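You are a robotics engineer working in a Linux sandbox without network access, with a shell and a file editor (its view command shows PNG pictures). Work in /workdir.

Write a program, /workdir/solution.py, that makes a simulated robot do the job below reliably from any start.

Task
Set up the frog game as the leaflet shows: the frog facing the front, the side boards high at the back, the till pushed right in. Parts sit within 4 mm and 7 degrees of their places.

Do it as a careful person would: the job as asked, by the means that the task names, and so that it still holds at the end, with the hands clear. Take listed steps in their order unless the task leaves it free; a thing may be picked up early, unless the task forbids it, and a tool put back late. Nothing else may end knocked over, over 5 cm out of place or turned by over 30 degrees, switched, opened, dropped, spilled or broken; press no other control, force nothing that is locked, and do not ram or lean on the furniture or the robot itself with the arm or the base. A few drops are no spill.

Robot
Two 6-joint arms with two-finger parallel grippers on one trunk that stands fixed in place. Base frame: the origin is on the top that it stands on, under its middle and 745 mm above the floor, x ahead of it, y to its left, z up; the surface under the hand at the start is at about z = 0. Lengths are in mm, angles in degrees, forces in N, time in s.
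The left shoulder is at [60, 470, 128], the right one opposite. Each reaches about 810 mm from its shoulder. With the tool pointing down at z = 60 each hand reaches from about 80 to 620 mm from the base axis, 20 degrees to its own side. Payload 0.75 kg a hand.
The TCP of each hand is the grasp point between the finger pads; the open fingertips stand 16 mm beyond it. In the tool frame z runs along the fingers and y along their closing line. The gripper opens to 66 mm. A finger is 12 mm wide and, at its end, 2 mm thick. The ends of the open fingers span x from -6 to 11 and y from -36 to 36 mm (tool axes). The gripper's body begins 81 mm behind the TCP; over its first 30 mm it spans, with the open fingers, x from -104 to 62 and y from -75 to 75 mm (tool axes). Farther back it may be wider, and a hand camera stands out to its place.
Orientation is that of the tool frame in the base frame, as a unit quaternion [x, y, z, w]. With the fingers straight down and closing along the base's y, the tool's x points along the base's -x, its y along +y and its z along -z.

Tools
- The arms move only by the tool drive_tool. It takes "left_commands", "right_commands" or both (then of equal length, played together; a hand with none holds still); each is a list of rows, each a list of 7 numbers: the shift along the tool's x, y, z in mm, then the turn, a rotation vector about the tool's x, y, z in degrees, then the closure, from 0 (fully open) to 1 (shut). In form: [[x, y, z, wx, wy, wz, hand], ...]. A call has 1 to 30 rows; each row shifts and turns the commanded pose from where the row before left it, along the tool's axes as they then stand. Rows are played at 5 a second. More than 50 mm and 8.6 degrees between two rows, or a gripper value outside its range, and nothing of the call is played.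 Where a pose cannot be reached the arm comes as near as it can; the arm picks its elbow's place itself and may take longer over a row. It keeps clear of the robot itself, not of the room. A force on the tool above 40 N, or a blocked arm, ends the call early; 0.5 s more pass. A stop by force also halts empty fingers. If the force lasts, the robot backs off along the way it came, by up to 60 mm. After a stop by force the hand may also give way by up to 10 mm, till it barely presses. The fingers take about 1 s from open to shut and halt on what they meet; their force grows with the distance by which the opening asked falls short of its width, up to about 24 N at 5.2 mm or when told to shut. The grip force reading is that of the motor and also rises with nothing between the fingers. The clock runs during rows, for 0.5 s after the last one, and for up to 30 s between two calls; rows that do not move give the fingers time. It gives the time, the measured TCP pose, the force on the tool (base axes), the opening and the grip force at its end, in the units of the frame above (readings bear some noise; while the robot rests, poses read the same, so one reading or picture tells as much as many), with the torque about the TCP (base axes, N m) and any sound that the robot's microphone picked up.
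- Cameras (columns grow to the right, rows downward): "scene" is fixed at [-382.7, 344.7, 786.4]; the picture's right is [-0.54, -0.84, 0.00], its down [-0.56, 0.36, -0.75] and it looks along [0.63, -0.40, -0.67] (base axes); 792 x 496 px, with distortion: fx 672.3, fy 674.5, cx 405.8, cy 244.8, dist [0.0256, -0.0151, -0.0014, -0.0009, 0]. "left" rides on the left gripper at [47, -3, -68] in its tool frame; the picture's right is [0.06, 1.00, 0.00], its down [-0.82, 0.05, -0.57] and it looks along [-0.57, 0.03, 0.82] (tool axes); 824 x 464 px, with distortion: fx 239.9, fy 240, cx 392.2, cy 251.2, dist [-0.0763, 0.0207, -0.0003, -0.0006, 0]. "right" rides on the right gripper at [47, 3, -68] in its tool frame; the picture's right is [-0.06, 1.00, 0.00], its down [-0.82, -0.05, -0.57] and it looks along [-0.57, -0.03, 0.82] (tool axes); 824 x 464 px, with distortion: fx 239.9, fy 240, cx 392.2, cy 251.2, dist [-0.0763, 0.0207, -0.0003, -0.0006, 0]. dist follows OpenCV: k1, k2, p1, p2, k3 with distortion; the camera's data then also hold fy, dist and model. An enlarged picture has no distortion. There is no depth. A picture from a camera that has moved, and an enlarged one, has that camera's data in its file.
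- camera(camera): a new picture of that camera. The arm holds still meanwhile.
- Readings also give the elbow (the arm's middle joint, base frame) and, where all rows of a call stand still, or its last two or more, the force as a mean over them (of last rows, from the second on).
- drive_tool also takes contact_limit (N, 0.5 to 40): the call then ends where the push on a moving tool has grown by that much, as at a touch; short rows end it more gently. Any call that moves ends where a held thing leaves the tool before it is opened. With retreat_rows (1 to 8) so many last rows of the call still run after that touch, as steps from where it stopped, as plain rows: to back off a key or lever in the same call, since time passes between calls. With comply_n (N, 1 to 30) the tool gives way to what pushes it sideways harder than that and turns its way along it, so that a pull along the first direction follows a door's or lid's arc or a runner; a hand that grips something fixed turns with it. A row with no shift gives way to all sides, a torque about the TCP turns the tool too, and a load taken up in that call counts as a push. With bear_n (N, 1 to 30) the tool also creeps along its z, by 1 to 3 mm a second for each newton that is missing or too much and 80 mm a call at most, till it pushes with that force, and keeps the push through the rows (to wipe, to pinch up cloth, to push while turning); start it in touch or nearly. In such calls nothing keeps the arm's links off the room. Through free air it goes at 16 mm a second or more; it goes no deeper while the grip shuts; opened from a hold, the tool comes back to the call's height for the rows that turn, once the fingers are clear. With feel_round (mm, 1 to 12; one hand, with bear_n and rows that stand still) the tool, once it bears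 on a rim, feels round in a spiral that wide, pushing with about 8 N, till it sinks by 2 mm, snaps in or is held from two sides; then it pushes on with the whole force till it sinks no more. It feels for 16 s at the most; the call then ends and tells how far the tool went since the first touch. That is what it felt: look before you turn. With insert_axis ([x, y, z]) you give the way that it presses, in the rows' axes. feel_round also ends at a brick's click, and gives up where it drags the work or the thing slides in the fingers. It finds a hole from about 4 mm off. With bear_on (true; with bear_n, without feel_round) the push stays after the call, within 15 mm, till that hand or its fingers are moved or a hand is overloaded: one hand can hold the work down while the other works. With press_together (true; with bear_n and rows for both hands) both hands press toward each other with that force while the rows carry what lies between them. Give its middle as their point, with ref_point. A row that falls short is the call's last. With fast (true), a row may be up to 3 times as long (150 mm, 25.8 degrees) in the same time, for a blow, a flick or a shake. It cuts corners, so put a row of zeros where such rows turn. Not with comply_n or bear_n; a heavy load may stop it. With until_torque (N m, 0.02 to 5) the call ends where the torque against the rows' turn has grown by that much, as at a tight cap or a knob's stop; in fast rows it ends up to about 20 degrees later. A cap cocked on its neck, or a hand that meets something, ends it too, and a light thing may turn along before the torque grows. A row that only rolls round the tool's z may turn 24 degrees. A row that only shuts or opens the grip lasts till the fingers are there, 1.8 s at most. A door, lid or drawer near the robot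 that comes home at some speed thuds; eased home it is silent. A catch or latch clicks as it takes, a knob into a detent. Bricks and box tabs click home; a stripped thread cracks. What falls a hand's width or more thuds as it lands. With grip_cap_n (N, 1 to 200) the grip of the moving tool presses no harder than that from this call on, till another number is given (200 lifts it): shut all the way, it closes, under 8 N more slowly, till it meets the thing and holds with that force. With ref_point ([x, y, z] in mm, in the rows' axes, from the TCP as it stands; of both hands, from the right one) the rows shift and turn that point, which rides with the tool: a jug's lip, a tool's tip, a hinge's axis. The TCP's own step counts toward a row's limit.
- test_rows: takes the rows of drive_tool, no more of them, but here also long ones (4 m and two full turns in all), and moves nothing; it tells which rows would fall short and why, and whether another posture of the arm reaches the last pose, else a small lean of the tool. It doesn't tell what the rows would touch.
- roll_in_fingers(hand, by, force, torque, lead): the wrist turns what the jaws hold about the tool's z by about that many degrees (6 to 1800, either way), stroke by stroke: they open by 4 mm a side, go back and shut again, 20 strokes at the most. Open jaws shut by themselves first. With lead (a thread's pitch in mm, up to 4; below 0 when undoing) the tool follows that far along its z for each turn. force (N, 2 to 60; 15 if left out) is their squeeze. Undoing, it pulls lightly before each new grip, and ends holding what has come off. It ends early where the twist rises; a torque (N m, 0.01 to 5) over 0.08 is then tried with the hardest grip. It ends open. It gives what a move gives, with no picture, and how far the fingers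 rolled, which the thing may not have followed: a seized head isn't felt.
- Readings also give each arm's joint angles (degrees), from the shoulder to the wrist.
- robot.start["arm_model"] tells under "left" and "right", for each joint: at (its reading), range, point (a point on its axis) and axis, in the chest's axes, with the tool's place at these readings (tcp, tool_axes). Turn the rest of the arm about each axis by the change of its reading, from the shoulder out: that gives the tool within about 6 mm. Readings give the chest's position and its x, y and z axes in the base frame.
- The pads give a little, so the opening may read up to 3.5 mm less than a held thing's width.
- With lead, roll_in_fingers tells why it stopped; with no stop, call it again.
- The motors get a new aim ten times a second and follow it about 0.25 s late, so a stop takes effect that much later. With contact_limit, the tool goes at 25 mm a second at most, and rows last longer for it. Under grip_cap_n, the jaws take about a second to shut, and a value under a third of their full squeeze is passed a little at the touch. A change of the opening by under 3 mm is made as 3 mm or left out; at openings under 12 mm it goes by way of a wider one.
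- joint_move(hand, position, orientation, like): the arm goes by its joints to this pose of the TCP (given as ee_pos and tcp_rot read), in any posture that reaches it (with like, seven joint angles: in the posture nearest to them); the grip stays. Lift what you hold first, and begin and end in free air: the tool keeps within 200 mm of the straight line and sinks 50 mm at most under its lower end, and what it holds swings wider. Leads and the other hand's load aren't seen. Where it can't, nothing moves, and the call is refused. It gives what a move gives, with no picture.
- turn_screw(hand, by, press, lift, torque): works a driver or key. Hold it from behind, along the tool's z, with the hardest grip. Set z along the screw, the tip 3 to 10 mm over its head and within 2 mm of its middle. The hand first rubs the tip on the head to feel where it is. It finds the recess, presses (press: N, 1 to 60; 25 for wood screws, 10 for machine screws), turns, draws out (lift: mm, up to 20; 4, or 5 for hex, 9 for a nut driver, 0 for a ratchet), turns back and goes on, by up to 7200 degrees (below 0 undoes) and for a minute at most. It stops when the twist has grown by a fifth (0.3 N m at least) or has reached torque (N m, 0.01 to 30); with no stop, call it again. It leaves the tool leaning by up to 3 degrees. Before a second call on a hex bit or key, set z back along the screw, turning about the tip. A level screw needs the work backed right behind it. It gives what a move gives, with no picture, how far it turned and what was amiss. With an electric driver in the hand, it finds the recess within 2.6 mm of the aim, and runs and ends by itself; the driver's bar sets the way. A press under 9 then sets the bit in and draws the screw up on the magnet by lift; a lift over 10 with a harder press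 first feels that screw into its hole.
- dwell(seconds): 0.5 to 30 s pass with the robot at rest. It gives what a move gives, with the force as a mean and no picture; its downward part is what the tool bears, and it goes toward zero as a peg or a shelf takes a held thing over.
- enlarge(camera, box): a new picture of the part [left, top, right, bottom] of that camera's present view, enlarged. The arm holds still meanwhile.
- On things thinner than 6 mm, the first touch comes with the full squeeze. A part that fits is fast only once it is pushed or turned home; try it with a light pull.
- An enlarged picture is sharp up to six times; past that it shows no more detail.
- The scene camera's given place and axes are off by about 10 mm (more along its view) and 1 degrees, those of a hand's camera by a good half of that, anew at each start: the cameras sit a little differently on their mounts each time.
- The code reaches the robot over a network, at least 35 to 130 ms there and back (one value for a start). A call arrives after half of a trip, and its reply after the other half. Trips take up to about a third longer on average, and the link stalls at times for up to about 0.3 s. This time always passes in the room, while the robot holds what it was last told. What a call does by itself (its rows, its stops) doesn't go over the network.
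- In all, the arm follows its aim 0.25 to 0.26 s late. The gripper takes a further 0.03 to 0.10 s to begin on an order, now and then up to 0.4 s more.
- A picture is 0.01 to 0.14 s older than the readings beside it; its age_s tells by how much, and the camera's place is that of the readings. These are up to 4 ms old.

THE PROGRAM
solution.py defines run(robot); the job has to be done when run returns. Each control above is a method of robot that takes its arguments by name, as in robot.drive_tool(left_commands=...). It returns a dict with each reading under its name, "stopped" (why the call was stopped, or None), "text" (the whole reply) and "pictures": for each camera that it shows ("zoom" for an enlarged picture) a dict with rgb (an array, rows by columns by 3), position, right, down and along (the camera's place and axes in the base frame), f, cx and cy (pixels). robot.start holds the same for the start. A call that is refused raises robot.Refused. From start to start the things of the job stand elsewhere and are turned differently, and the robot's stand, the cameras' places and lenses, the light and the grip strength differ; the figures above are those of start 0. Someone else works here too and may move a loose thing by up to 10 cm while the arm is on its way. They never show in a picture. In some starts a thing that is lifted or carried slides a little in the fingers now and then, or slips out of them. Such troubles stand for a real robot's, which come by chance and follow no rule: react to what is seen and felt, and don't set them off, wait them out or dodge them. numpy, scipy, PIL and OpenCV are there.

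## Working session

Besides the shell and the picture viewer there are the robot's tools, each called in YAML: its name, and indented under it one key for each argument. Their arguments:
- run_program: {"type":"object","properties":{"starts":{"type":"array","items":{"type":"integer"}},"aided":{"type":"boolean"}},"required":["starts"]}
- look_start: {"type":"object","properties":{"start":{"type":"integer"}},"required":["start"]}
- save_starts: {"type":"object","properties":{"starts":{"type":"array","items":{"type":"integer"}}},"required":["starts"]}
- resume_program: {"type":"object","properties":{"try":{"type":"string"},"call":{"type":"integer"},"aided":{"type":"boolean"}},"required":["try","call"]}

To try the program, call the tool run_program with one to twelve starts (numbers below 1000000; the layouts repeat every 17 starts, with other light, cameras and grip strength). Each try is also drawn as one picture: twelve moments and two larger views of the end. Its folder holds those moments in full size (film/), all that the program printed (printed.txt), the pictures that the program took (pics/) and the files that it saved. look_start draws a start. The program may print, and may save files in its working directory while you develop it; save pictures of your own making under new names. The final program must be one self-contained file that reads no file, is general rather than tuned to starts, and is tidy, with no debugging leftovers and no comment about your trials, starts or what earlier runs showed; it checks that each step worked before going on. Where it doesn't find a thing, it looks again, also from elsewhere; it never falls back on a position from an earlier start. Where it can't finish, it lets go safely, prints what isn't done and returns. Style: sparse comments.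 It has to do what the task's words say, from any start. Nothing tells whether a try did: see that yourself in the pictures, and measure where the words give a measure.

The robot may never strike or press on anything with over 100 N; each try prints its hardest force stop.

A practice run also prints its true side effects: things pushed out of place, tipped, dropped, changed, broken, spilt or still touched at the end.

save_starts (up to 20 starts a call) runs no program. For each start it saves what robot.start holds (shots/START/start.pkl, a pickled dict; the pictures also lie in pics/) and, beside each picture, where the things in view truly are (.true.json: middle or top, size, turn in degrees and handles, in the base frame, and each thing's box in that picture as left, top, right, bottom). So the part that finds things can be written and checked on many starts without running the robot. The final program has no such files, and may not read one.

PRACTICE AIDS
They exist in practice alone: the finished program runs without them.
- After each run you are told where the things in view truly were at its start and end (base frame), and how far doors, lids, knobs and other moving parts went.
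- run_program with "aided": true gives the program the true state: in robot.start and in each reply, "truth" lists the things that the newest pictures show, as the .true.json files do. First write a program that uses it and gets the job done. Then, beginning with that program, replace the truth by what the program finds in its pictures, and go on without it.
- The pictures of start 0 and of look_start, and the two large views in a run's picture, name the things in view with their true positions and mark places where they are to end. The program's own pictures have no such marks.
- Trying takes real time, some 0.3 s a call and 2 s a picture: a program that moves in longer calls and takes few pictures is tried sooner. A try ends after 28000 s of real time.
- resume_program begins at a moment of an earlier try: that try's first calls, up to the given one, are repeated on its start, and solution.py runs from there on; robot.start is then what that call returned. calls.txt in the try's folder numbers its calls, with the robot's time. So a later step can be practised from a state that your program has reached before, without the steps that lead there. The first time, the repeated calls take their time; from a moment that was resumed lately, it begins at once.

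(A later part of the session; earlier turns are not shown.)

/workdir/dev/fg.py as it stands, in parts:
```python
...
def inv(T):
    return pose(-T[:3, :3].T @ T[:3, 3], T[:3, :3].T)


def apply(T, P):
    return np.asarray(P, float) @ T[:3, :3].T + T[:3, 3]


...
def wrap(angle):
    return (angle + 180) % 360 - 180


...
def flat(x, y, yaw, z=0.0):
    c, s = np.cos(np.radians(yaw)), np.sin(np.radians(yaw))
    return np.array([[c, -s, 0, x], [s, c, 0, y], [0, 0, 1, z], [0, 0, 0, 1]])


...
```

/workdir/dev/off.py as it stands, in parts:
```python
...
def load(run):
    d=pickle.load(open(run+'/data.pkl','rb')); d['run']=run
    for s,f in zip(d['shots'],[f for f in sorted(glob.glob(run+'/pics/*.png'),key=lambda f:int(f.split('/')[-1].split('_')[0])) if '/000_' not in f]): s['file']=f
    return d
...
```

```bash
cd /workdir && cat src/f_calibrate.py src/g_game.py dev/rec.py dev/vz.py dev/off.py
```

```text
# ---------------------------------------------------------------- calibration

ON_TABLE = (30, 30, 0.4, 0.15, 0.15, 20)


def best_fit(views, frame, starts, reaches, most=150):
    """Fits from each start of one frame and keeps the best. Returns the share of edge points met."""
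    frames = {f for v in views for f in v.chain + [f for _, chain, _ in v.things for f in chain]}
    before, results = {f: f.T for f in frames}, []
    for T in starts:
        for f in frames:
            f.T = before[f]
        frame.T = frame.prior = T
        met = fit(views, reaches, most).values()
        results.append((sum(share * n for share, n in met) / (sum(n for _, n in met) + 10), {f: f.T for f in frames}))
    share, poses = max(results, key=lambda r: r[0])
    for f in frames:
        f.T = poses[f]
    frame.prior = frame.T
    return share


def calibrate_mount(arm):
    """Finds where the camera really sits, from the fingers in its picture."""
    view = View(arm.robot.start["pictures"][arm.hand], [arm.mount]).add(finger_model(arm.width), [])
    starts = [shift(*d) @ arm.mount.T for d in np.vstack([np.zeros(3), 8 * np.eye(3), -8 * np.eye(3)])]
    if best_fit([view], arm.mount, starts, (30, 20, 12, 8, 5, 3, 2)) < 0.6:
        raise Trouble(f"the {arm.hand} camera does not show its fingers")


def find_cabinet(arm):
    for target in ((210, 0), (280, 40 * arm.side), (180, 120 * arm.side), (330, 150 * arm.side)):
        arm.go(arm.gaze(np.r_[target, TOP], 300, 120, 10))
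        view = arm.look()
        guesses = [T for _, T in search(view, CABINET, seeds=1)]
        cabinet = Frame(np.eye(4), (30, 4))
        view.add(CABINET, [cabinet])
        if guesses and best_fit([view], cabinet, guesses + [T @ turn(z=180) for T in guesses], (25, 15, 10, 6, 3, 2)) > 0.55:
            return cabinet.T
    raise Trouble("the cabinet was not found")


def calibrate(arms):
    """Finds the joints' offsets from many views of the cabinet. Returns the cabinet's pose."""
    cabinet, views = None, []
    for arm in arms:
        calibrate_mount(arm)
        arm.anchor()
        park(arm)
    for arm in arms:
        if cabinet is None:
            T = find_cabinet(arm)
            cabinet = Frame(flat(*T[:2, 3], yaw_of(T)), (1e3, 1e3, 0.3, 0.05, 0.05, 1e3))
        own = []
        for distance, yaw, lean, opening in ((280, 120, 10, 66), (190, 70, 10, 20), (200, 0, -10, 66),
                                            (260, -30, -35, 10), (200, -80, 0, 66), (190, 150, -10, 40)):
            goal = arm.gaze(apply(cabinet.T, (0, 0, TOP)), distance, yaw, lean)
            if arm.solve(goal) is None:
                continue
            arm.opening = opening
            arm.go(goal)
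            arm.grip(opening)
            view = arm.look()
            slack = Frame(np.eye(4), (30, 4))
            tool = arm.chain() + [slack]
            view.chain = [Frame(arm.T), slack, Frame(arm.mount.T)]
            view.things = [(view.things[0][0], view.chain[:2], False), (CABINET, [Frame(cabinet.T)], True)]
            starts = [shift(*d) for d in ((0, 0, 0), (20, 0, 0), (-20, 0, 0), (0, 20, 0), (0, -20, 0))]
            share = best_fit([view], slack, starts, (25, 15, 10, 6, 3, 2))
            if share > 0.55:
                slack.prior, slack.sigma = np.eye(4), np.repeat((0.3, 0.08), 3)
                view.chain = tool + [arm.mount]
                view.things = [(view.things[0][0], tool, True), (CABINET, [cabinet], True)]
                own.append(view)
                fit(views + own, (3, 2), 200)
                for a in arms:
                    a.adopt_calibration()
        if len(own) < 3:
            raise Trouble(f"the {arm.hand} camera could not be calibrated")
        views += own
        park(arm)
    fit(views, (3, 2, 2))
    for arm in arms:
        arm.adopt_calibration()
        log(arm.hand, arm.offsets)
    log("slack", np.array([to_vec(v.chain[-2].T) for v in views]).std(0))
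    return cabinet.T


def park(arm):
    arm.go(down(230, 340 * arm.side, 240))


# ---------------------------------------------------------------- the job

LEANS = (0, 10, -10, 20, -20, 30, -30)


class Part:
    """seat: its place on the cabinet. entry: how far above that it meets its pins, forks or slots.

    grasps: tool poses in the part's frame. keys: the points that have to meet the cabinet.
    """

    def __init__(self, name, model, seat, entry, keys, grasps, width, opening, rest=0.0, twofold=True):
        self.name, self.model, self.entry, self.keys = name, model, entry, np.array(keys, float)
        self.seats = [seat, seat @ turn(z=180)][:1 + twofold]
        self.grasps, self.width, self.opening = grasps, width, opening
        self.rest, self.yaws = shift(z=rest), range(0, 180 if twofold else 360, 15)
        self.T, self.seated = None, False


def small_parts():
    frog = [down(0, 0, 3 + 0.09 * abs(lean), yaw, lean) @ shift(-3, 0, -16) for yaw in (90, -90) for lean in LEANS]
    wheel = [down(0, 0, 0, yaw, lean) @ shift(-2, 0, -7) for yaw in (90, -90) for lean in LEANS]
    bridge = [down(0, 0, 37, yaw, lean) @ shift(-1, 0, 3) for yaw in (0, 180) for lean in LEANS]
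    ends = lambda x: [(-x, 0, 0), (x, 0, 0)]
    return [Part("frog", FROG, shift(0, 35, TOP), 11.2, ends(20), frog, 54, 66, twofold=False),
            Part("paddle wheel", WHEEL, shift(0, -60, TOP + 24), 12, ends(21), wheel, 58, 66, rest=14.5),
            Part("left bridge", BRIDGE, shift(-85, -60, TOP), 11.2, ends(29), bridge, 18, 40),
            Part("right bridge", BRIDGE, shift(85, -60, TOP), 11.2, ends(29), bridge, 18, 40)]


class Game:
    def __init__(self, robot):
        self.right, self.left = Arm(robot, "right"), Arm(robot, "left")
        self.cabinet = None
        self.parts = small_parts()

    # ------------------------------------------------------------ what is where

    def lying(self, but=()):
        held = (self.left.held, self.right.held)
        return [p for p in self.parts if p.T is not None and p not in held and p not in but]

    def clearance(self, P, but=()):
        things = [(CABINET, self.cabinet), (MAST, np.eye(4))] + [(p.model, p.T) for p in self.lying(but)]
        return min(model.distance(apply(inv(T), P)) for model, T in things)

    def move_cabinet(self, T):
        for part in self.parts:
            if part.seated:
                part.T = T @ inv(self.cabinet) @ part.T
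        self.cabinet = T

    def look(self, arm, but=()):
        """A picture in which the cabinet and the known parts hide what lies behind them."""
        view = arm.look()
        for model, T in [(CABINET, self.cabinet)] + [(p.model, p.T) for p in self.lying(but)]:
            view.add(model, [Frame(T)], fitted=False)
        return view

    def spot(self, view, part, near=None):
        """Poses at which the picture shows this part on the table, the surest first."""
        def allowed(p):
            return -50 < p[0] < 560 and abs(p[1]) < 600 and (near is None or norm(p[:2] - near[:2]) < 160)

        found = []
        for cover, T in search(view, part.model, [part.rest], part.yaws, allowed):
            if cover > 0.25 and sum(norm(T[:2, 3] - other[:2, 3]) < 25 for _, other in found) < 3:
                frame = Frame(T, ON_TABLE)
                view.add(part.model, [frame])
                met = best_fit([view], frame, [T], (8, 4, 3, 2))
                view.things.pop()
                found.append((cover + 2 * met, frame.T))
        log("spot", part.name, [(round(s, 2), T[:2, 3].round()) for s, T in sorted(found, key=lambda f: -f[0])[:4]])
        return [f for f in sorted(found, key=lambda f: -f[0]) if f[0] > 1.55]

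    def survey(self, wanted):
        """Looks over the table on the right till the wanted parts are found."""
        arm = self.right
        arm.opening = 0
        for target, yaw in (((310, -340), 30), ((170, -290), 40), ((390, -240), 60), ((260, -440), -80), ((330, -280), 140)):
            missing = [p for p in wanted if p.T is None]
            if not missing:
                return
            self.travel(arm, arm.gaze(np.r_[target, 0], 300, yaw, 10))
            view = self.look(arm)
            for part in missing:
                for _, T in self.spot(view, part)[:1]:
                    part.T = T
                    view.add(part.model, [Frame(T)], fitted=False)

    def refit(self, arm, part):
        """Measures a lying part anew from where the arm stands. False if it isn't there."""
        view = self.look(arm, but=[part])
        frame = Frame(part.T, ON_TABLE)
        view.add(part.model, [frame])
        met = best_fit([view], frame, [part.T], (14, 8, 4, 3, 2), 300)
        log("refit", part.name, met, to_vec(inv(part.T) @ frame.T))
        show(view, "refit")
        if met < 0.5:
            view.things.pop()
            found = self.spot(view, part, near=part.T[:3, 3])
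            part.T = found[0][1] if found else None
            return bool(found)
        part.T = arm.T @ inv(view.chain[0].T) @ frame.T
        return True

    def sight_cabinet(self, arm):
        """Measures the cabinet, and what the hand holds, from where the arm stands."""
        view = arm.look()
        tool, cabinet = view.chain[0], Frame(self.cabinet, (2, 2, 0.3, 0.05, 0.05, 0.7))
        for part in self.lying():
            view.add(part.model, [cabinet, Frame(inv(self.cabinet) @ part.T)] if part.seated else [Frame(part.T)], False)
        if arm.held:
            slip = Frame(np.eye(4), (4, 0.3, 4, 0.7, 6, 0.7))
            view.add(arm.held.model, [tool, slip, Frame(arm.hold)])
            met = best_fit([view], slip, [np.eye(4)], (20, 12, 6, 3, 2), 300)
            log("in hand", met, to_vec(slip.T))
            arm.hold = slip.T @ arm.hold
            view.things.pop()
            view.add(arm.held.model, [tool, Frame(arm.hold)], fitted=False)
        view.add(CABINET, [cabinet])
        met = best_fit([view], cabinet, [self.cabinet], (8, 4, 3, 2), 400)
        local = arm.T @ inv(tool.T) @ cabinet.T
        log("cabinet", met, to_vec(inv(self.cabinet) @ local))
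        show(view, "cabinet")
        self.move_cabinet(cabinet.T)
        return local

    # ------------------------------------------------------------ moving

    def move(self, arm, goal, step=35, **options):
        stopped = arm.go(goal, step, **options)
        if stopped:
            raise Trouble(f"the {arm.hand} arm was stopped: {stopped}")

    def travel(self, arm, goal):
        """Goes to the goal over whatever is in the way."""
        start, body = arm.fk(arm.aim), arm.body(max(arm.opening, arm.width))
        ends = min(self.clearance(apply(T, body)) for T in (start, goal))
        lifted = lambda T, z: shift(z=max(0, z - T[2, 3])) @ T
        best = None
        for z in np.arange(min(start[2, 3], goal[2, 3]), 300, 20):
            a, b = lifted(start, z), lifted(goal, z)
            if arm.solve(b) is None or (z > start[2, 3] and arm.solve(a) is None):
                continue
            across = np.vstack([apply(arm.fk(q), body) for q in arm.line(b, 30, arm.ik(a, arm.aim))])
            room = self.clearance(across)
            if best is None or room > best[0]:
                best = room, a, b
            if room >= 25 or (room >= ends and norm(a[:2, 3] - b[:2, 3]) < 30):
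                break
        if best is None:
            raise Trouble(f"the {arm.hand} arm does not reach")
        for T in (*best[1:], goal):
            if norm(to_vec(inv(arm.fk(arm.aim)) @ T)) > 0.05:
                self.move(arm, T)

    def plan(self, arm, part):
        """The grasp that leaves most room, both where the part lies and at its seat."""
        hand, options = arm.body(part.opening), []
        for grasp in part.grasps:
            take = part.T @ grasp
            if any(arm.solve(shift(z=z) @ take) is None for z in (0, 70)):
                continue
            P = apply(take, hand)
            outreach = (P[:, 0] - 0.4 * P[:, 2]).max() - max(part.T[0, 3] + 28, 350)
            cost = 2 * max(outreach, 0) + 3 * max(12 - self.clearance(P, [part]), 0) + 0.3 * (180 - tilt_of(grasp))
            cost += 0.01 * abs(arm.solve(take)[5])
            for seat in part.seats:
                put = self.cabinet @ seat @ grasp
                if all(arm.solve(shift(z=z) @ put) is not None for z in (0, part.entry + 40)):
                    room = self.clearance(apply(put, hand[hand[:, 2] < 0]), [part])
                    options.append((cost + 3 * max(10 - room, 0) + 0.01 * abs(arm.solve(put)[5]), grasp, seat))
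        if not options:
            raise Trouble(f"no grasp for the {part.name}")
        return min(options, key=lambda o: o[0])[1:]

    def pick(self, arm, part):
        arm.opening = part.opening
        for _ in range(4):
            grasp, part.seat = self.plan(arm, part)
            before = part.T
            self.travel(arm, shift(z=60) @ part.T @ grasp)
            arm.settle(arm.aim, rounds=1)
            if not self.refit(arm, part):
                raise Trouble(f"the {part.name} is not where it was")
            if norm(to_vec(inv(before) @ part.T)) < 8:
                break
        self.move(arm, shift(z=45) @ part.T @ grasp)
        self.move(arm, part.T @ grasp, 10)
        if not self.refit(arm, part):
            raise Trouble(f"the {part.name} is not where it was")
        off = to_vec(inv(arm.T) @ part.T @ grasp)
        log("grasp off", off)
        arm.grip(0)
        log("width", arm.width)
        if not part.width - 4.5 < arm.width < part.width + 2:
            raise Trouble(f"the {part.name} was not gripped")
        arm.held, arm.hold = part, to_pose(off * [1, 0, 1, 0, 1, 0]) @ inv(grasp)
        self.move(arm, shift(z=50) @ arm.fk(arm.aim), 15)

    def line_up(self, arm, target, keys):
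        """Holds the part over the target pose so that the shoulder alone lowers it there."""
        q = arm.solve(target @ inv(arm.hold))
        if q is None:
            raise Trouble(f"the {arm.hand} arm does not reach")
        shoulder = np.eye(6)[1]
        points = lambda q: apply(arm.fk(q) @ arm.hold, keys)
        rate = (points(q + shoulder) - points(q))[:, 2]
        above = q + shoulder * 12 / rate.max()

        def miss():
            there = arm.q - shoulder * (points(arm.q) - points(q))[:, 2].mean() / rate.mean()
            return norm((points(there) - points(q))[:, :2]).max()

        self.move(arm, arm.fk(above), 10)
        stopped = arm.settle(above, miss, 0.5, 5)
        log("lined up", miss(), arm.bias)
        if stopped:
            raise Trouble(f"the {arm.hand} arm was stopped: {stopped}")
        return q

    def place(self, arm, part):
        over = lambda cabinet, z: shift(z=z) @ cabinet @ part.seat
        self.travel(arm, over(self.cabinet, part.entry + 40) @ inv(arm.hold))
        arm.settle(arm.aim, rounds=1)
        cabinet = self.sight_cabinet(arm)
        for _ in range(3):
            before = over(cabinet, part.entry - 2) @ inv(arm.hold)
            q = self.line_up(arm, over(cabinet, part.entry - 2), part.keys)
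            cabinet = self.sight_cabinet(arm)
            change = apply(before @ arm.hold, part.keys) - apply(over(cabinet, part.entry - 2), part.keys)
            log("change", change.ravel())
            if norm(change[:, :2]).max() < 0.6:
                break
        arm.play(np.linspace(arm.aim, q + 0.3 * (q - arm.aim), 8)[1:])
        log("entered", to_vec(inv(over(cabinet, 0)) @ arm.T @ arm.hold), arm.force)
        arm.go(over(cabinet, -1) @ inv(arm.hold), 4)
        log("down", to_vec(inv(over(cabinet, 0)) @ arm.T @ arm.hold), arm.force)
        self.sight_cabinet(arm)
        arm.grip(min(part.opening, part.width + 14))
        arm.held, part.T, part.seated, arm.bias = None, over(self.cabinet, 0), True, np.zeros(6)
        self.move(arm, shift(z=part.entry + 40) @ arm.fk(arm.aim), 15)

    def run(self):
        self.cabinet = calibrate([self.right, self.left])
        self.survey(self.parts)
        for part in self.parts:
            log("=====", part.name)
            try:
                if part.T is None:
                    self.survey([part])
                self.pick(self.right, part)
                self.place(self.right, part)
            except Trouble as trouble:
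                print(part.name, trouble)
                self.right.grip(66)
                self.right.held = None
                self.right.go(shift(z=60) @ self.right.T)
                self.right.anchor()
        park(self.right)
"""development recorder: patches fg with logging"""
from vz import *
import fg, time
LOG=[]; SHOTS=[]; MOVES=[]
def log(*a):
    with open('log.txt','a') as f: print(*[np.round(x,2) if isinstance(x,(float,np.floating)) else x for x in a],file=f)
fg.log=log
_look=fg.Arm.look; _play=fg.Arm.play; TAG=['']
def look(self,*a,**k):
    v=_look(self,*a,**k)
    SHOTS.append(dict(tag=TAG[0],hand=self.hand,q=self.q-self.offsets,T=self.T,mount=self.mount.T,width=self.width,truth=self.robot.last.get('truth'),n=self.robot.n))
    v.n=self.robot.n
    return v
def play(self,path,shake=0.0,**k):
    s=_play(self,path,shake,**k)
    MOVES.append((self.hand,np.any(shake),self.aim.copy(),self.q.copy(),self.bias.copy(),self.lead.copy(),self.force,s))
    if s: log('STOP',self.robot.n,self.hand,s,'|',self.robot.last['text'].split('\nt:')[0][:300])
    return s
fg.Arm.look=look; fg.Arm.play=play
class Spy:
    def __init__(s,r): s._r=r; s.start=r.start; s.Refused=r.Refused; s.n=0; s.last=r.start
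    def __getattr__(s,k):
        f=getattr(s._r,k)
        def g(**kw):
            s.n+=1; s.last=f(**kw); return s.last
        return g
def dump(**k): pickle.dump(dict(shots=SHOTS,moves=MOVES,**k),open('data.pkl','wb'))

def show(v,tag):
    os.makedirs('v',exist_ok=True); im=draw(v,1,most=500); cv2.imwrite(f'v/{v.n:03d}_{tag}.jpg',im[...,::-1],[1,88])
    log('   [',v.n,tag,']')
import os
fg.show=show
def main(robot):
    t0=time.time(); robot=Spy(robot); g=Game(robot)
    try: g.run()
    finally:
        dump(C=g.cabinet,start={k:v for k,v in robot.start.items() if k!='pictures'},offsets={a.hand:a.offsets for a in (g.left,g.right)},mounts={a.hand:a.mount.T for a in (g.left,g.right)})
        print(round(time.time()-t0),'s real')
import sys,json,pickle,glob; sys.path.insert(0,'/workdir/dev')
from fg import *
import fg
np.set_printoptions(suppress=True,precision=2,linewidth=220)
def loadpic(path):
    p=json.load(open(path[:-4]+'.json')); p['rgb']=cv2.imread(path)[...,::-1].copy(); return p
def draw(v,scale=2,crop=None,allm=True,gain=1.0,most=1500):
    im=np.clip(v.rgb*gain,0,255).astype(np.uint8)
    x0=y0=0
    if crop is not None:
        x0,y0,x1,y1=[int(a) for a in crop]; x0=max(x0,0); y0=max(y0,0); im=im[y0:y1,x0:x1]
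    im=cv2.resize(im,None,fx=scale,fy=scale,interpolation=cv2.INTER_CUBIC)
    for model,chain,fitted in v.things:
        if not (fitted or allm) or len(model.edges)==0: continue
        P,n,c,cr=v.outline(model,chain,most)
        if not len(P): continue
        uv=(v.project(apply(v.relative(chain),P))-[x0,y0]+0.5)*scale-0.5
        for u,k in zip(uv,cr):
            cv2.circle(im,(int(round(u[0]*16)),int(round(u[1]*16))),10,(0,255,255) if k else ((255,0,255) if fitted else (80,160,255)),-1,cv2.LINE_AA,4)
    return im
def around(v,model,chain,m=12):
    uv=v.project(apply(v.relative(chain),model.points)); return np.r_[np.maximum(uv.min(0)-m,0),np.minimum(uv.max(0)+m,v.size)]
def tile(ims,cols,out='/tmp/a.png',labels=None):
    w=max(i.shape[1] for i in ims); h=max(i.shape[0] for i in ims)
    W=np.zeros((h*((len(ims)+cols-1)//cols),w*cols,3),np.uint8)
    for k,i in enumerate(ims):
        W[(k//cols)*h:(k//cols)*h+i.shape[0],(k%cols)*w:(k%cols)*w+i.shape[1]]=i
        if labels: cv2.putText(W,str(labels[k]),((k%cols)*w+4,(k//cols)*h+14),0,0.45,(255,255,0),1)
    cv2.imwrite(out,W[...,::-1])
def fitcrop(v,model,chain,size=520,**kw):
    b=around(v,model,chain); s=size/max(b[2]-b[0],b[3]-b[1],1)
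    return draw(v,s,b,**kw)
from vz import *
import fg
fg.log=lambda *a: None
class Rob: pass
def load(run):
    d=pickle.load(open(run+'/data.pkl','rb')); d['run']=run
    for s,f in zip(d['shots'],[f for f in sorted(glob.glob(run+'/pics/*.png'),key=lambda f:int(f.split('/')[-1].split('_')[0])) if '/000_' not in f]): s['file']=f
    return d
def pic(d,s): return loadpic(s['file'])
def arms(d):
    r=Rob(); r.start=dict(d['start'],pictures={h:loadpic(f"{d['run']}/pics/000_{h}.png") for h in ('left','right')})
    return {h:Arm(r,h) for h in ('right','left')}
def view(d,s,final=False):
    v=View(pic(d,s),[Frame(s['T'],(0.7,0.15)),Frame(s['mount'])]); v.add(finger_model(s['width']),v.chain[:1],False); v.balance(); return v
RUNS=sorted(glob.glob('/workdir/runs/01[45]_*'))
NAMES={'brass frog':(FROG,0,(0,2.5,0)),'paddle wheel':(WHEEL,90,(0,0,14.5)),'little bridge':(BRIDGE,0,(0,0,0)),'token till':(TILL,0,(0,-28,0)),'arched back board':(BACK,0,(0,0,9)),'sloping side board':(SIDE,0,(0,0,9)),'frog game cabinet':(CABINET,0,(0,0,0))}
def truths(d):
    c=[t for t in d['truth'] if 'cabinet' in t['name']][0]; o=d['C'][:2,3]-c['centre'][:2]; out=[]
    for t in d['truth']:
        if t['name'] in NAMES:
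            m,dy,p=NAMES[t['name']]; out.append((t['name'],m,d['C'] if m is CABINET else flat(*(o+t['centre'][:2]),t['yaw']+dy)@shift(*p)))
    return out
```

```bash
cd /workdir && ls runs/016_start1 runs/016_start1/v && cat runs/016_start1/log.txt
```

```text
runs/016_start1:
calls.txt
data.pkl
film
film.png
log.txt
pics
printed.txt
solution.py
v

runs/016_start1/v:
057_refit.jpg
060_refit.jpg
067_cabinet.jpg
074_cabinet.jpg
077_cabinet.jpg
084_refit.jpg
087_refit.jpg
095_cabinet.jpg
100_cabinet.jpg
103_cabinet.jpg
110_refit.jpg
113_refit.jpg
120_cabinet.jpg
123_cabinet.jpg
126_cabinet.jpg
133_refit.jpg
136_refit.jpg
143_cabinet.jpg
148_cabinet.jpg
155_cabinet.jpg
158_cabinet.jpg
right [ 1.15 -0.26  0.46 -2.78 -2.29 -1.85]
left [-1.17 -0.46  0.13  2.74 -0.25 -2.51]
slack [0.13 0.08 0.12 0.02 0.02 0.01]
spot frog [(np.float64(1.88), array([ 341., -228.])), (np.float64(1.76), array([ 341., -228.])), (np.float64(1.44), array([ 342., -227.]))]
spot paddle wheel [(np.float64(2.04), array([ 335., -332.])), (np.float64(2.0), array([ 335., -332.])), (np.float64(1.03), array([ 332., -334.]))]
spot left bridge [(np.float64(2.18), array([ 276., -424.])), (np.float64(1.86), array([ 276., -423.])), (np.float64(1.13), array([ 281., -436.])), (np.float64(0.92), array([ 132., -523.]))]
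spot right bridge [(np.float64(0.95), array([ 148., -512.])), (np.float64(0.88), array([ 155., -488.])), (np.float64(0.87), array([ 155., -501.])), (np.float64(0.85), array([ 137., -526.]))]
spot right bridge [(np.float64(1.29), array([ 110., -538.])), (np.float64(1.24), array([ 113., -532.])), (np.float64(1.16), array([ 157., -463.])), (np.float64(1.07), array([ 157., -463.]))]
spot right bridge [(np.float64(2.06), array([ 399., -361.])), (np.float64(1.98), array([ 399., -361.])), (np.float64(1.35), array([ 490., -237.])), (np.float64(1.18), array([ 490., -237.]))]
===== frog
refit frog 0.89 [-0.07 -1.1  -0.   -0.01 -0.01 -0.31]
   [ 57 refit ]
refit frog 0.82 [ 0.05 -0.68  0.16  0.02 -0.04  0.14]
   [ 60 refit ]
grasp off [-0.81  0.85 -0.96  0.1  -0.24 -0.12]
width 53.5
in hand 0.59 [ 0.49  0.03 -0.94 -0.02 -0.46  0.02]
cabinet 0.82 [ 0.06 -1.17  0.12  0.11 -0.02  0.08]
   [ 67 cabinet ]
lined up 0.53 [ 0.12 -0.24 -0.48 -0.18 -0.    0.1 ]
in hand 0.62 [-0.16 -0.05  0.11 -0.17  0.16  0.17]
cabinet 0.85 [ 0.12  0.07 -0.11  0.19 -0.04 -0.01]
   [ 74 cabinet ]
change [ 0.05  0.07 -0.01 -0.07  0.04  0.08]
entered [-1.28  1.32 11.71  0.34  0.37  0.04] [-3.  -8.1  0.4]
down [-1.96  1.84 11.81  0.69  0.48 -0.17] [-0.8 -0.2 13.1]
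in hand 0.62 [-0.03  0.01  0.1  -0.04 -0.2   0.14]
cabinet 0.82 [ 0.08  0.21  0.09  0.13 -0.07  0.03]
   [ 77 cabinet ]
===== paddle wheel
refit paddle wheel 0.82 [ 0.38  0.87 -0.26  0.03  0.    1.17]
   [ 84 refit ]
refit paddle wheel 0.89 [-0.24  0.9   0.01 -0.01 -0.   -0.44]
   [ 87 refit ]
grasp off [-0.61  1.42 -0.22  0.13 -0.08  0.73]
width 56.8
in hand 0.85 [ 0.08  0.   -0.31  0.23  0.49  0.37]
cabinet 0.88 [ 0.82  1.38 -0.31 -0.07  0.03 -0.14]
   [ 95 cabinet ]
lined up 0.49 [ 0.02  0.19 -0.44  0.3   0.05  0.13]
in hand 0.84 [-0.05 -0.   -0.02  0.13 -0.01  0.1 ]
cabinet 0.8 [-0.24  0.19 -0.   -0.06  0.06 -0.01]
   [ 100 cabinet ]
change [-0.04 -0.26 -0.32 -0.09 -0.27 -0.2 ]
entered [-1.18  0.44 10.7  -0.02  0.54  0.12] [-2.5 -7.4  3.1]
down [ 0.28  1.52  4.69 -0.16  0.39 -0.51] [ 1.7  2.2 14.3]
in hand 0.06 [ 3.79 -0.02 -2.2  -0.02  7.77 -0.06]
cabinet 0.8 [ 0.18  0.   -0.15 -0.09  0.04 -0.02]
   [ 103 cabinet ]
===== left bridge
refit left bridge 0.77 [-0.23  0.45 -0.06 -0.01  0.   -0.06]
   [ 110 refit ]
refit left bridge 0.77 [-1.92  0.5  -0.08  0.   -0.01  0.07]
   [ 113 refit ]
grasp off [-0.8  -1.33 -0.25  0.07 -0.12  0.19]
width 14.2
in hand 0.71 [ 0.37  0.02 -0.52  0.07 -0.06 -0.04]
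cabinet 0.78 [-1.48 -0.28  0.07 -0.   -0.05  0.06]
   [ 120 cabinet ]
lined up 0.32 [ 0.13  0.66 -0.92  0.03  0.42  0.09]
in hand 0.7 [-0.02  0.05 -0.19  0.06  0.26  0.08]
cabinet 0.84 [-0.2  -0.26  0.14  0.02 -0.03 -0.06]
   [ 123 cabinet ]
change [ 0.21 -0.27 -0.02  0.2  -0.27  0.26]
entered [-0.1   0.05  5.36 -0.04 -0.36 -0.12] [-0.2 -0.9  1.9]
down [ 0.03 -0.37  0.3   0.12  0.18  0.05] [ 4.  18.   3.2]
in hand 0.7 [-0.09 -0.01 -0.03  0.05  0.14  0.05]
cabinet 0.86 [-0.08  0.01  0.3   0.04 -0.04 -0.03]
   [ 126 cabinet ]
===== right bridge
refit right bridge 0.72 [ 0.57 -0.35 -0.11 -0.    0.   -0.09]
   [ 133 refit ]
refit right bridge 0.73 [ 0.34  0.38  0.03 -0.   -0.    0.14]
   [ 136 refit ]
grasp off [ 0.38  1.75 -0.76  0.03 -0.19  0.33]
width 14.2
in hand 0.73 [-0.12  0.   -1.46 -0.93  2.75  0.54]
cabinet 0.85 [ 0.71  0.29 -0.43 -0.03 -0.16  0.05]
   [ 143 cabinet ]
lined up 0.2 [ 0.34  0.22 -0.53 -0.16  0.07  0.47]
in hand 0.62 [-0.95 -0.09 -1.38  0.08 -3.54 -0.11]
cabinet 0.8 [ 0.66 -0.19 -0.35 -0.02 -0.13 -0.  ]
   [ 148 cabinet ]
change [-0.35  2.94 -0.33 -0.48  2.8   3.23]
lined up 0.81 [ 0.17  0.29 -0.54 -0.    0.23  0.36]
in hand 0.6 [ 1.92  0.06  0.82  0.04 -4.86  0.14]
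cabinet 0.84 [ 0.02  0.   -0.34  0.01 -0.19 -0.01]
   [ 155 cabinet ]
change [-0.21  0.54 -3.68 -0.11  0.36  1.31]
entered [ 1.19 -0.33  6.35  0.01 -4.85 -0.24] [-1.2 -1.   1.8]
down [ 0.8  -1.08  3.2  -0.27 -0.51 -0.1 ] [-3.3 -8.9  4.1]
in hand 0.7 [-0.45  0.07  0.02 -0.37 -1.95  0.43]
cabinet 0.88 [ 0.62 -0.11 -0.18  0.02 -0.08  0.04]
   [ 158 cabinet ]
```

```bash
cd /workdir && cat tools/mont.py; cat runs/016_start59/log.txt | head -120
```

```text
import sys
from PIL import Image, ImageDraw
# mont.py out cols scale files...
out=sys.argv[1]; cols=int(sys.argv[2]); sc=float(sys.argv[3]); fs=sys.argv[4:]
ims=[Image.open(f).convert('RGB') for f in fs]
ims=[i.resize((int(i.width*sc),int(i.height*sc)),Image.LANCZOS) for i in ims]
w=max(i.width for i in ims); h=max(i.height for i in ims)
rows=(len(ims)+cols-1)//cols
W=Image.new('RGB',(w*cols,h*rows))
d=ImageDraw.Draw(W)
for k,i in enumerate(ims):
    W.paste(i,((k%cols)*w,(k//cols)*h))
    d.text(((k%cols)*w+3,(k//cols)*h+3),'/'.join(fs[k].split('/')[-1:]),fill=(255,255,0))
W.save(out)
right [ 0.61  0.08 -0.25 -1.   -0.72  1.49]
left [ 1.98  0.28 -0.68 -3.89 -1.7   2.72]
slack [0.11 0.14 0.13 0.03 0.02 0.03]
spot frog []
spot paddle wheel [(np.float64(2.21), array([ 270., -503.])), (np.float64(2.02), array([ 270., -503.])), (np.float64(1.2), array([ 415., -228.])), (np.float64(1.02), array([ 417., -227.]))]
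spot left bridge [(np.float64(2.27), array([ 329., -456.])), (np.float64(1.89), array([ 330., -456.])), (np.float64(1.68), array([ 499., -347.])), (np.float64(1.54), array([ 501., -348.]))]
spot right bridge [(np.float64(1.7), array([ 499., -347.])), (np.float64(1.64), array([ 504., -348.])), (np.float64(1.52), array([ 501., -348.])), (np.float64(1.34), array([ 411., -569.]))]
spot frog []
spot frog [(np.float64(2.22), array([ 429., -230.])), (np.float64(2.2), array([ 429., -230.])), (np.float64(1.92), array([ 428., -231.]))]
===== frog
refit frog 0.92 [-0.63 -0.63  0.22  0.01  0.03  0.17]
   [ 57 refit ]
refit frog 0.7 [ 0.38 -0.12  0.05 -0.   -0.   -0.07]
   [ 60 refit ]
grasp off [-0.67  0.05  0.68 -0.13  0.06  0.04]
width 53.6
in hand 0.36 [-3.31  0.01  3.    0.15  8.04  0.12]
cabinet 0.72 [-0.71 -0.04  0.15  0.04  0.04  0.08]
   [ 67 cabinet ]
lined up 1.35 [-0.1  -0.24 -0.26  0.09  0.   -0.06]
in hand 0.24 [-1.82  0.09  4.52  0.15  2.73  0.02]
cabinet 0.71 [0.51 0.11 0.04 0.05 0.04 0.02]
   [ 74 cabinet ]
change [-0.56  0.64 -4.33 -0.58  0.64 -4.43]
lined up 0.81 [-0.17 -0.28 -0.17  0.09 -0.22 -0.03]
in hand 0.21 [ 0.3   0.08 -0.06 -0.06 -0.65 -0.04]
cabinet 0.73 [ 0.2   0.42  0.09  0.03  0.02 -0.02]
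   [ 81 cabinet ]
change [-0.37  0.11 -0.02 -0.33  0.11  0.01]
entered [-0.86  0.57  6.53 -0.62 -0.04 -0.14] [-1.5 -2.  -1.2]
down [-1.48  0.83  3.33  0.49  0.48 -0.34] [ 1.   2.9 12.6]
in hand 0.28 [-0.4   0.21  0.27 -0.46  0.59 -0.01]
cabinet 0.7 [ 0.07 -0.39  0.12  0.05  0.05  0.01]
   [ 84 cabinet ]
===== paddle wheel
refit paddle wheel 0.82 [ 0.87 -2.15 -0.03 -0.01  0.   -0.37]
   [ 92 refit ]
refit paddle wheel 0.87 [ 0.3  -0.42  0.06 -0.03  0.02 -0.27]
   [ 95 refit ]
grasp off [ 0.65 -0.96 -0.53  0.11 -0.08  0.45]
width 56.8
in hand 0.87 [-0.06  0.   -0.62 -0.04 -0.41  0.29]
cabinet 0.81 [ 0.15 -0.04 -0.2   0.07  0.   -0.02]
   [ 101 cabinet ]
lined up 0.47 [ 0.01 -0.05  0.04 -0.03 -0.04  0.1 ]
in hand 0.88 [-0.03  0.01  0.12 -0.07  0.02  0.04]
cabinet 0.8 [ 0.18  0.16  0.07  0.11  0.   -0.05]
   [ 104 cabinet ]
change [ 0.09  0.13 -0.33  0.08  0.13 -0.27]
entered [ 1.17 -0.46 11.26  0.02 -0.32  0.16] [ 0.1 -4.4  8.1]
down [-0.11 -0.4   5.65  0.03 -0.32 -0.17] [ 0.3 -3.2 19.1]
in hand 0.11 [-2.62 -0.01  0.51  0.03 -0.57  0.06]
cabinet 0.81 [ 0.15  0.14 -0.06  0.09 -0.    0.02]
   [ 107 cabinet ]
===== left bridge
refit left bridge 0.88 [ 1.37 -0.99 -0.02 -0.03 -0.01  0.02]
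   [ 115 refit ]
refit left bridge 0.78 [-0.29  0.35 -0.09  0.    0.    0.18]
   [ 118 refit ]
grasp off [-0.47  1.27  0.63  0.14  0.4  -0.16]
width 14.1
in hand 0.76 [-0.85  0.05 -1.47 -0.37 -1.43  0.23]
cabinet 0.8 [ 0.08 -1.07 -0.    0.04  0.03 -0.08]
   [ 125 cabinet ]
lined up 0.48 [-0.   -0.13  0.28  0.14 -0.29 -0.05]
in hand 0.71 [ 0.12  0.03  0.09  0.03 -0.04  0.03]
cabinet 0.8 [ 0.04 -0.13 -0.02  0.04  0.04  0.1 ]
   [ 130 cabinet ]
change [ 0.17  0.09 -0.1   0.31  0.08 -0.08]
entered [ 1.26 -0.08  7.18 -0.01 -0.3  -0.12] [0.  1.3 3.3]
down [ 0.9   0.28 -0.34  0.07 -0.22  0.06] [-0.1  2.   6.2]
in hand 0.63 [ 0.38  0.05  0.34  0.1  -0.82 -0.01]
cabinet 0.84 [ 0.44  0.23  0.21  0.12  0.01 -0.08]
   [ 133 cabinet ]
===== right bridge
STOP 139 right stopped in row 7 (right hand): the force on the tool passed its limit at 47 N (the readings are from after the stop); the commanded pose is now the measured one | t: 358.2
left_ee_pos: [216.5, 340.9, 238.0]
left_tcp_rot: [0.009, 0.999, -0.015, -0.037]
left_contact_force: [0.1, -0.2, 0.2]
left_moment: [-0.01, -0.02, 0.02]
left_width: 40.0
left_finger_force: 0.1
left_joint angles: [35.7, -28.0, 0.0, 114.9, 3.9, 95.6, 35.0]
left_elbow: [-12.0, 522.0, 421.0]
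righ
```

```bash
cd /workdir && python tools/mont.py /tmp/a.png 2 1.0 runs/016_start1/v/{060_refit,074_cabinet,077_cabinet,100_cabinet,103_cabinet}.jpg runs/016_start59/v/081_cabinet.jpg
```

```text
(no output)
```

View /tmp/a.png

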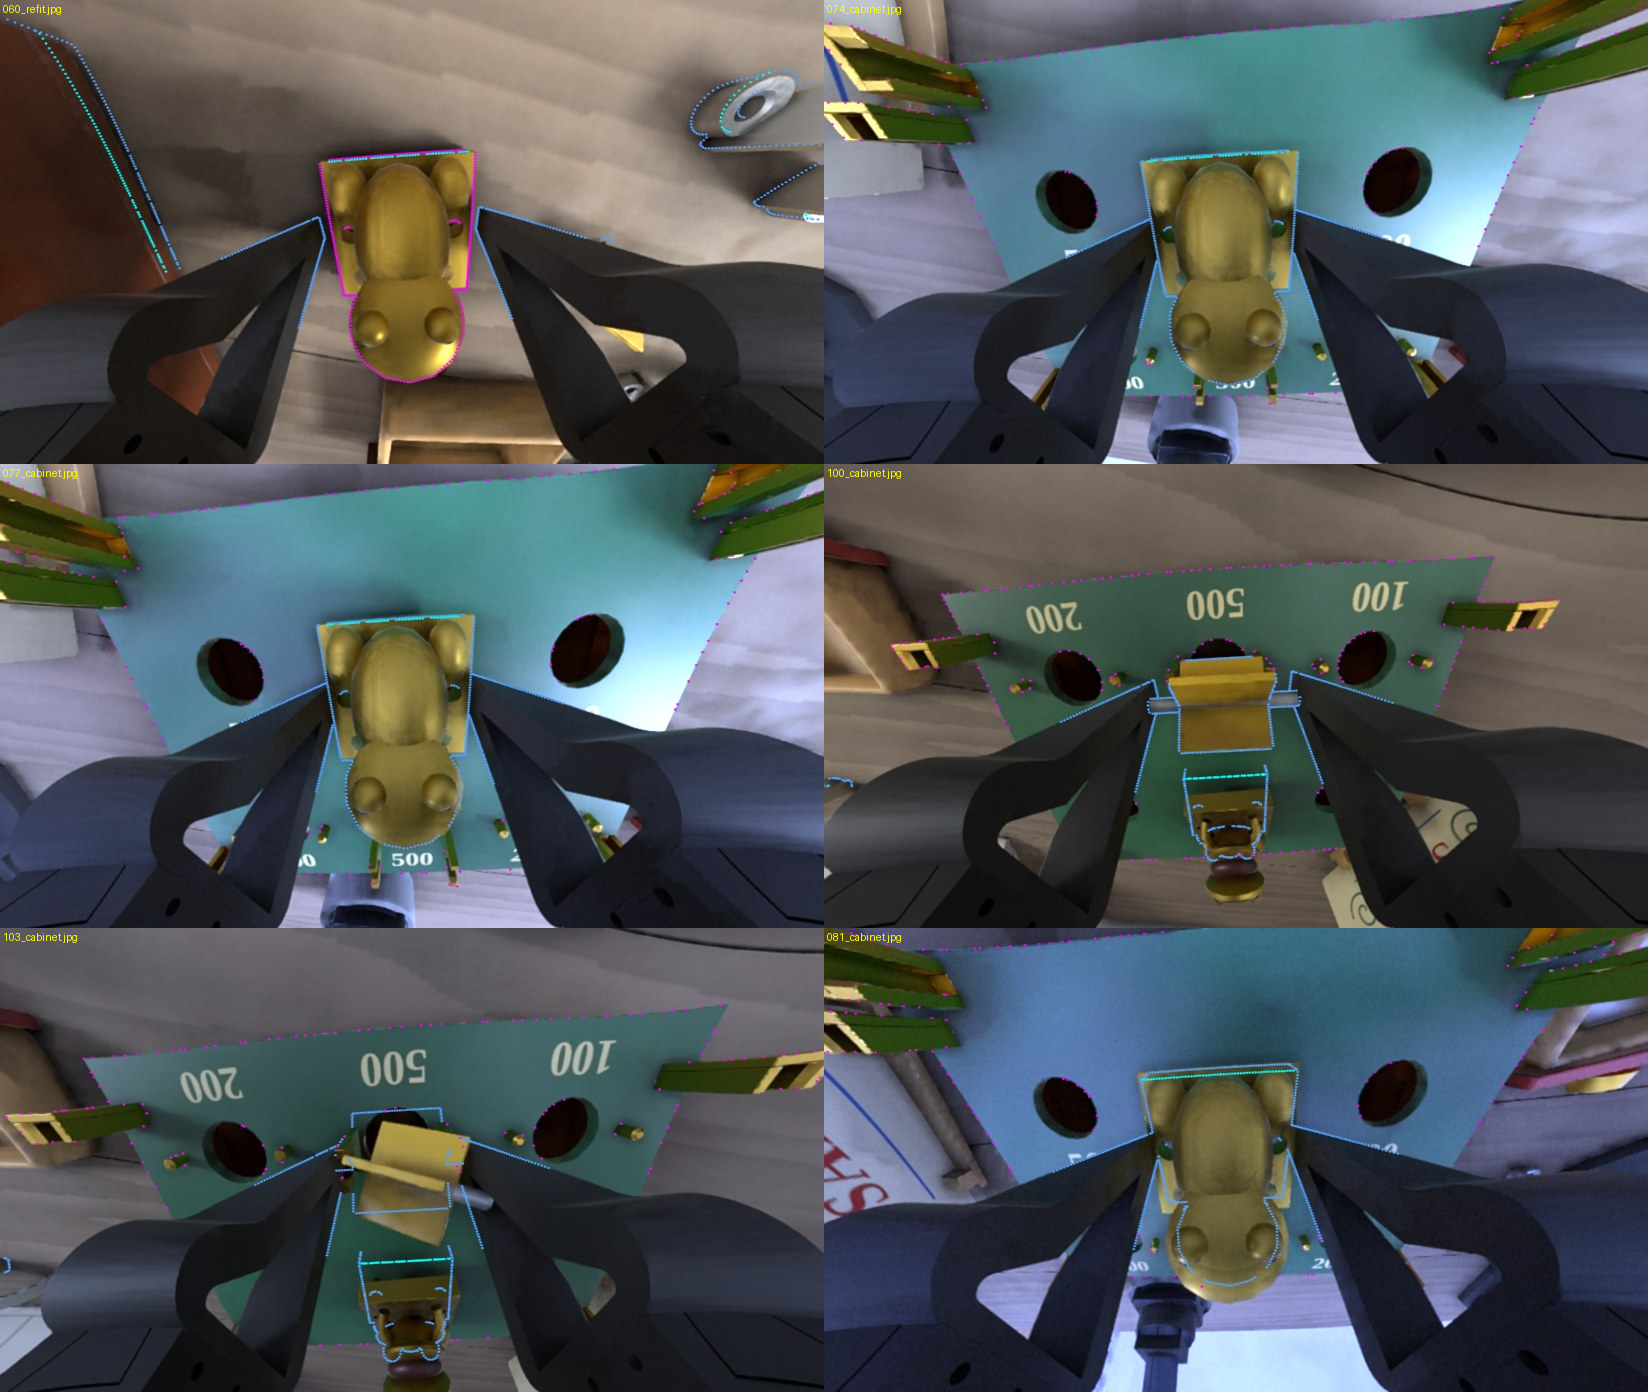

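```bash
cd /workdir && cat > /tmp/w1.py <<'E'
import sys; sys.path.insert(0,'/workdir/dev')
from off import *
for r in sys.argv[1:]:
    d=pickle.load(open(r+'/data.pkl','rb'))
    print(r)
    for s in d['shots']:
        if s['n']<55 or not s['truth']: continue
        t={}
        c=[x for x in s['truth'] if 'cabinet' in x['name']]
        if not c: continue
        c=c[0]; C=flat(*c['centre'][:2],c['yaw'])
        out=[]
        for x in s['truth']:
            if any(k in x['name'] for k in('frog','wheel','bridge')) and 'cabinet' not in x['name'] and x['centre'][2]>50:
                out.append(f"{x['name'][:8]} {apply(inv(C),x['centre'])} {wrap(x['yaw']-c['yaw']):.1f}")
        print(s['n'],c['centre'],c['yaw'],' | '.join(out))
print(d['shots'][-1]['truth'][:3])
E
python /tmp/w1.py runs/016_start{1,21,59}
```

```text
runs/016_start1
57 [233.0, 6.0, 48.0] -76.0 
60 [233.0, 6.0, 48.0] -76.0 
67 [233.0, 6.0, 48.0] -76.0 brass fr [  0.95  32.74 137.  ] 0.0
74 [233.0, 6.0, 48.0] -76.0 brass fr [ -1.23  32.26 112.  ] 0.0
77 [233.0, 6.0, 48.0] -76.0 brass fr [ -1.96  33.47 102.  ] 0.0
84 [233.0, 6.0, 48.0] -76.0 brass fr [-1.97 45.84 99.  ] 2.0
87 [233.0, 6.0, 48.0] -76.0 brass fr [-1.97 45.84 99.  ] 2.0
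95 [233.0, 6.0, 48.0] -76.0 brass fr [-1.97 45.84 99.  ] 2.0 | paddle w [  0.77 -63.06 138.  ] -90.0
100 [233.0, 6.0, 48.0] -76.0 brass fr [-1.97 45.84 99.  ] 2.0 | paddle w [ -0.69 -60.63 108.  ] -90.0
103 [233.0, 6.0, 48.0] -76.0 brass fr [-1.97 45.84 99.  ] 2.0 | paddle w [ -4.09 -57.73  99.  ] -90.0
110 [233.0, 6.0, 48.0] -76.0 brass fr [-1.97 45.84 99.  ] 2.0 | paddle w [  2.69 -38.8   77.  ] -119.0
113 [233.0, 6.0, 48.0] -76.0 brass fr [-1.97 45.84 99.  ] 2.0 | paddle w [  2.69 -38.8   77.  ] -119.0
120 [233.0, 6.0, 48.0] -76.0 little b [-80.97 -60.2  137.  ] 179.0 | brass fr [-1.97 45.84 99.  ] 2.0 | paddle w [  2.69 -38.8   77.  ] -119.0
123 [233.0, 6.0, 48.0] -76.0 little b [-86.06 -59.96 105.  ] -180.0 | brass fr [-1.97 45.84 99.  ] 2.0 | paddle w [  2.69 -38.8   77.  ] -119.0
126 [233.0, 6.0, 48.0] -76.0 little b [-85.09 -60.2   82.  ] -180.0 | brass fr [-1.97 45.84 99.  ] 2.0 | paddle w [  2.69 -38.8   77.  ] -118.0
133 [233.0, 6.0, 48.0] -76.0 little b [-86.06 -59.96  81.  ] -180.0 | brass fr [-1.97 45.84 99.  ] 2.0 | paddle w [  2.69 -38.8   77.  ] -120.0
136 [233.0, 6.0, 48.0] -76.0 little b [-86.06 -59.96  81.  ] -180.0 | brass fr [-1.97 45.84 99.  ] 2.0 | paddle w [  2.69 -38.8   77.  ] -120.0
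143 [233.0, 6.0, 48.0] -76.0 little b [-86.06 -59.96  81.  ] -180.0 | little b [ 86.38 -62.76 133.  ] 0.0 | brass fr [-1.97 45.84 99.  ] 2.0 | paddle w [  2.69 -38.8   77.  ] -120.0
148 [233.0, 6.0, 48.0] -76.0 little b [-86.06 -59.96  81.  ] -180.0 | little b [ 82.99 -59.85 103.  ] 0.0 | brass fr [-1.97 45.84 99.  ] 2.0 | paddle w [  2.69 -38.8   77.  ] -120.0
155 [233.0, 6.0, 48.0] -76.0 little b [-86.06 -59.96  81.  ] -180.0 | little b [ 84.93 -60.34 102.  ] 0.0 | brass fr [-1.97 45.84 99.  ] 2.0 | paddle w [  2.69 -38.8   77.  ] -120.0
158 [233.0, 6.0, 48.0] -76.0 little b [-86.06 -59.96  81.  ] -180.0 | little b [ 82.99 -59.85  85.  ] 0.0 | brass fr [-1.97 45.84 99.  ] 2.0 | paddle w [  2.69 -38.8   77.  ] -94.0
runs/016_start21
57 [199.0, -40.0, 48.0] -91.0 
60 [199.0, -40.0, 48.0] -91.0 
67 [199.0, -40.0, 48.0] -91.0 brass fr [ -1.52  29.98 140.  ] -1.0
72 [199.0, -40.0, 48.0] -91.0 brass fr [ -0.54  31.   114.  ] -1.0
75 [199.0, -40.0, 48.0] -91.0 brass fr [ 1.46 31.03 91.  ] -1.0
82 [199.0, -40.0, 48.0] -91.0 brass fr [ 1.44 32.03 91.  ] 0.0
85 [199.0, -40.0, 48.0] -91.0 brass fr [ 1.44 32.03 91.  ] 0.0
91 [199.0, -40.0, 48.0] -91.0 brass fr [ 1.44 32.03 91.  ] 0.0 | paddle w [  3.05 -59.96 139.  ] 90.0
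94 [199.0, -40.0, 48.0] -91.0 brass fr [ 1.44 32.03 91.  ] 0.0 | paddle w [ -0.95 -60.03 109.  ] 90.0
97 [199.0, -40.0, 48.0] -91.0 brass fr [ 1.44 32.03 91.  ] 0.0 | paddle w [ -0.95 -60.03  86.  ] 90.0
105 [199.0, -40.0, 48.0] -91.0 brass fr [ 1.44 32.03 91.  ] 0.0 | paddle w [ -0.94 -61.03  86.  ] 90.0
108 [199.0, -40.0, 48.0] -91.0 brass fr [ 1.44 32.03 91.  ] 0.0 | paddle w [ -0.94 -61.03  86.  ] 90.0
115 [199.0, -40.0, 48.0] -91.0 little b [-81.98 -59.44 133.  ] 0.0 | brass fr [ 1.44 32.03 91.  ] 0.0 | paddle w [ -0.94 -61.03  86.  ] 90.0
122 [199.0, -40.0, 48.0] -91.0 little b [-85.94 -61.51 106.  ] 0.0 | brass fr [ 1.44 32.03 91.  ] 0.0 | paddle w [ -0.94 -61.03  86.  ] 90.0
125 [199.0, -40.0, 48.0] -91.0 little b [-85.97 -59.51  83.  ] -1.0 | brass fr [ 1.44 32.03 91.  ] 0.0 | paddle w [ -0.94 -61.03  86.  ] 90.0
132 [199.0, -40.0, 48.0] -91.0 little b [-85.97 -59.51  81.  ] -1.0 | brass fr [ 1.44 32.03 91.  ] 0.0 | paddle w [ -0.94 -61.03  86.  ] 90.0
135 [199.0, -40.0, 48.0] -91.0 little b [-85.97 -59.51  81.  ] -1.0 | brass fr [ 1.44 32.03 91.  ] 0.0 | paddle w [ -0.94 -61.03  86.  ] 90.0
142 [199.0, -40.0, 48.0] -91.0 little b [-85.97 -59.51  81.  ] -1.0 | little b [ 85.09 -61.52 134.  ] 0.0 | brass fr [ 1.44 32.03 91.  ] 0.0 | paddle w [ -0.94 -61.03  86.  ] 90.0
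149 [199.0, -40.0, 48.0] -91.0 little b [-85.97 -59.51  81.  ] -1.0 | little b [ 82.09 -61.58 104.  ] 0.0 | brass fr [ 1.44 32.03 91.  ] 0.0 | paddle w [ -0.94 -61.03  86.  ] 90.0
155 [199.0, -40.0, 48.0] -91.0 little b [-85.97 -59.51  81.  ] -1.0 | little b [ 84.07 -60.54 102.  ] -1.0 | brass fr [ 1.44 32.03 91.  ] 0.0 | paddle w [ -0.94 -61.03  86.  ] 90.0
158 [199.0, -40.0, 48.0] -91.0 little b [-85.97 -59.51  81.  ] -1.0 | little b [ 83.07 -60.56  83.  ] -1.0 | brass fr [ 1.44 32.03 91.  ] 0.0 | paddle w [ -0.94 -61.03  86.  ] 90.0
runs/016_start59
57 [186.0, -78.0, 48.0] -92.0 
60 [186.0, -78.0, 48.0] -92.0 
67 [186.0, -78.0, 48.0] -92.0 brass fr [  3.85  33.15 139.  ] -1.0
74 [186.0, -78.0, 48.0] -92.0 brass fr [ -1.33  37.98 115.  ] 0.0
81 [186.0, -78.0, 48.0] -92.0 brass fr [ -0.43  41.01 120.  ] 0.0
84 [186.0, -78.0, 48.0] -92.0 brass fr [ -0.47  42.01 101.  ] -1.0
92 [186.0, -78.0, 48.0] -92.0 brass fr [-0.68 48.01 99.  ] 0.0
95 [186.0, -78.0, 48.0] -92.0 brass fr [-0.68 48.01 99.  ] 0.0
101 [186.0, -78.0, 48.0] -92.0 brass fr [-0.68 48.01 99.  ] 0.0 | paddle w [ -1.9 -60.1 140. ] 89.0
104 [186.0, -78.0, 48.0] -92.0 brass fr [-0.68 48.01 99.  ] 0.0 | paddle w [ -1.9 -60.1 109. ] 90.0
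107 [186.0, -78.0, 48.0] -92.0 brass fr [-0.68 48.01 99.  ] 0.0 | paddle w [ -3.97 -58.17  99.  ] 90.0
115 [186.0, -78.0, 48.0] -92.0 brass fr [-0.68 48.01 99.  ] 0.0 | paddle w [  1.02 -58.    67.  ] 90.0
118 [186.0, -78.0, 48.0] -92.0 brass fr [-0.68 48.01 99.  ] 0.0 | paddle w [  1.02 -58.    67.  ] 90.0
125 [186.0, -78.0, 48.0] -92.0 little b [-85.06 -57.   134.  ] 0.0 | brass fr [-0.68 48.01 99.  ] 0.0 | paddle w [  1.02 -58.    67.  ] 90.0
130 [186.0, -78.0, 48.0] -92.0 little b [-86.03 -58.04 104.  ] 0.0 | brass fr [-0.68 48.01 99.  ] 0.0 | paddle w [  1.02 -58.    67.  ] 90.0
133 [186.0, -78.0, 48.0] -92.0 little b [-84.99 -59.    82.  ] 0.0 | brass fr [-0.68 48.01 99.  ] 0.0 | paddle w [  1.02 -58.    67.  ] 90.0
[{'name': 'frog game cabinet', 'centre': [186.0, -78.0, 48.0], 'size': [280.0, 220.0, 96.0], 'yaw': -92.0, 'tilt': 0, 'foot_top_z': [0.0, 96.0]}, {'name': 'arched back board', 'centre': [229.0, 171.0, 66.0], 'size': [236.0, 6.0, 115.0], 'yaw': -14.0, 'tilt': 0, 'foot_top_z': [9.0, 124.0]}, {'name': 'sloping side board', 'centre': [248.0, 252.0, 46.0], 'size': [172.0, 6.0, 75.0], 'yaw': -14.0, 'tilt': 0, 'foot_top_z': [9.0, 84.0]}]
```

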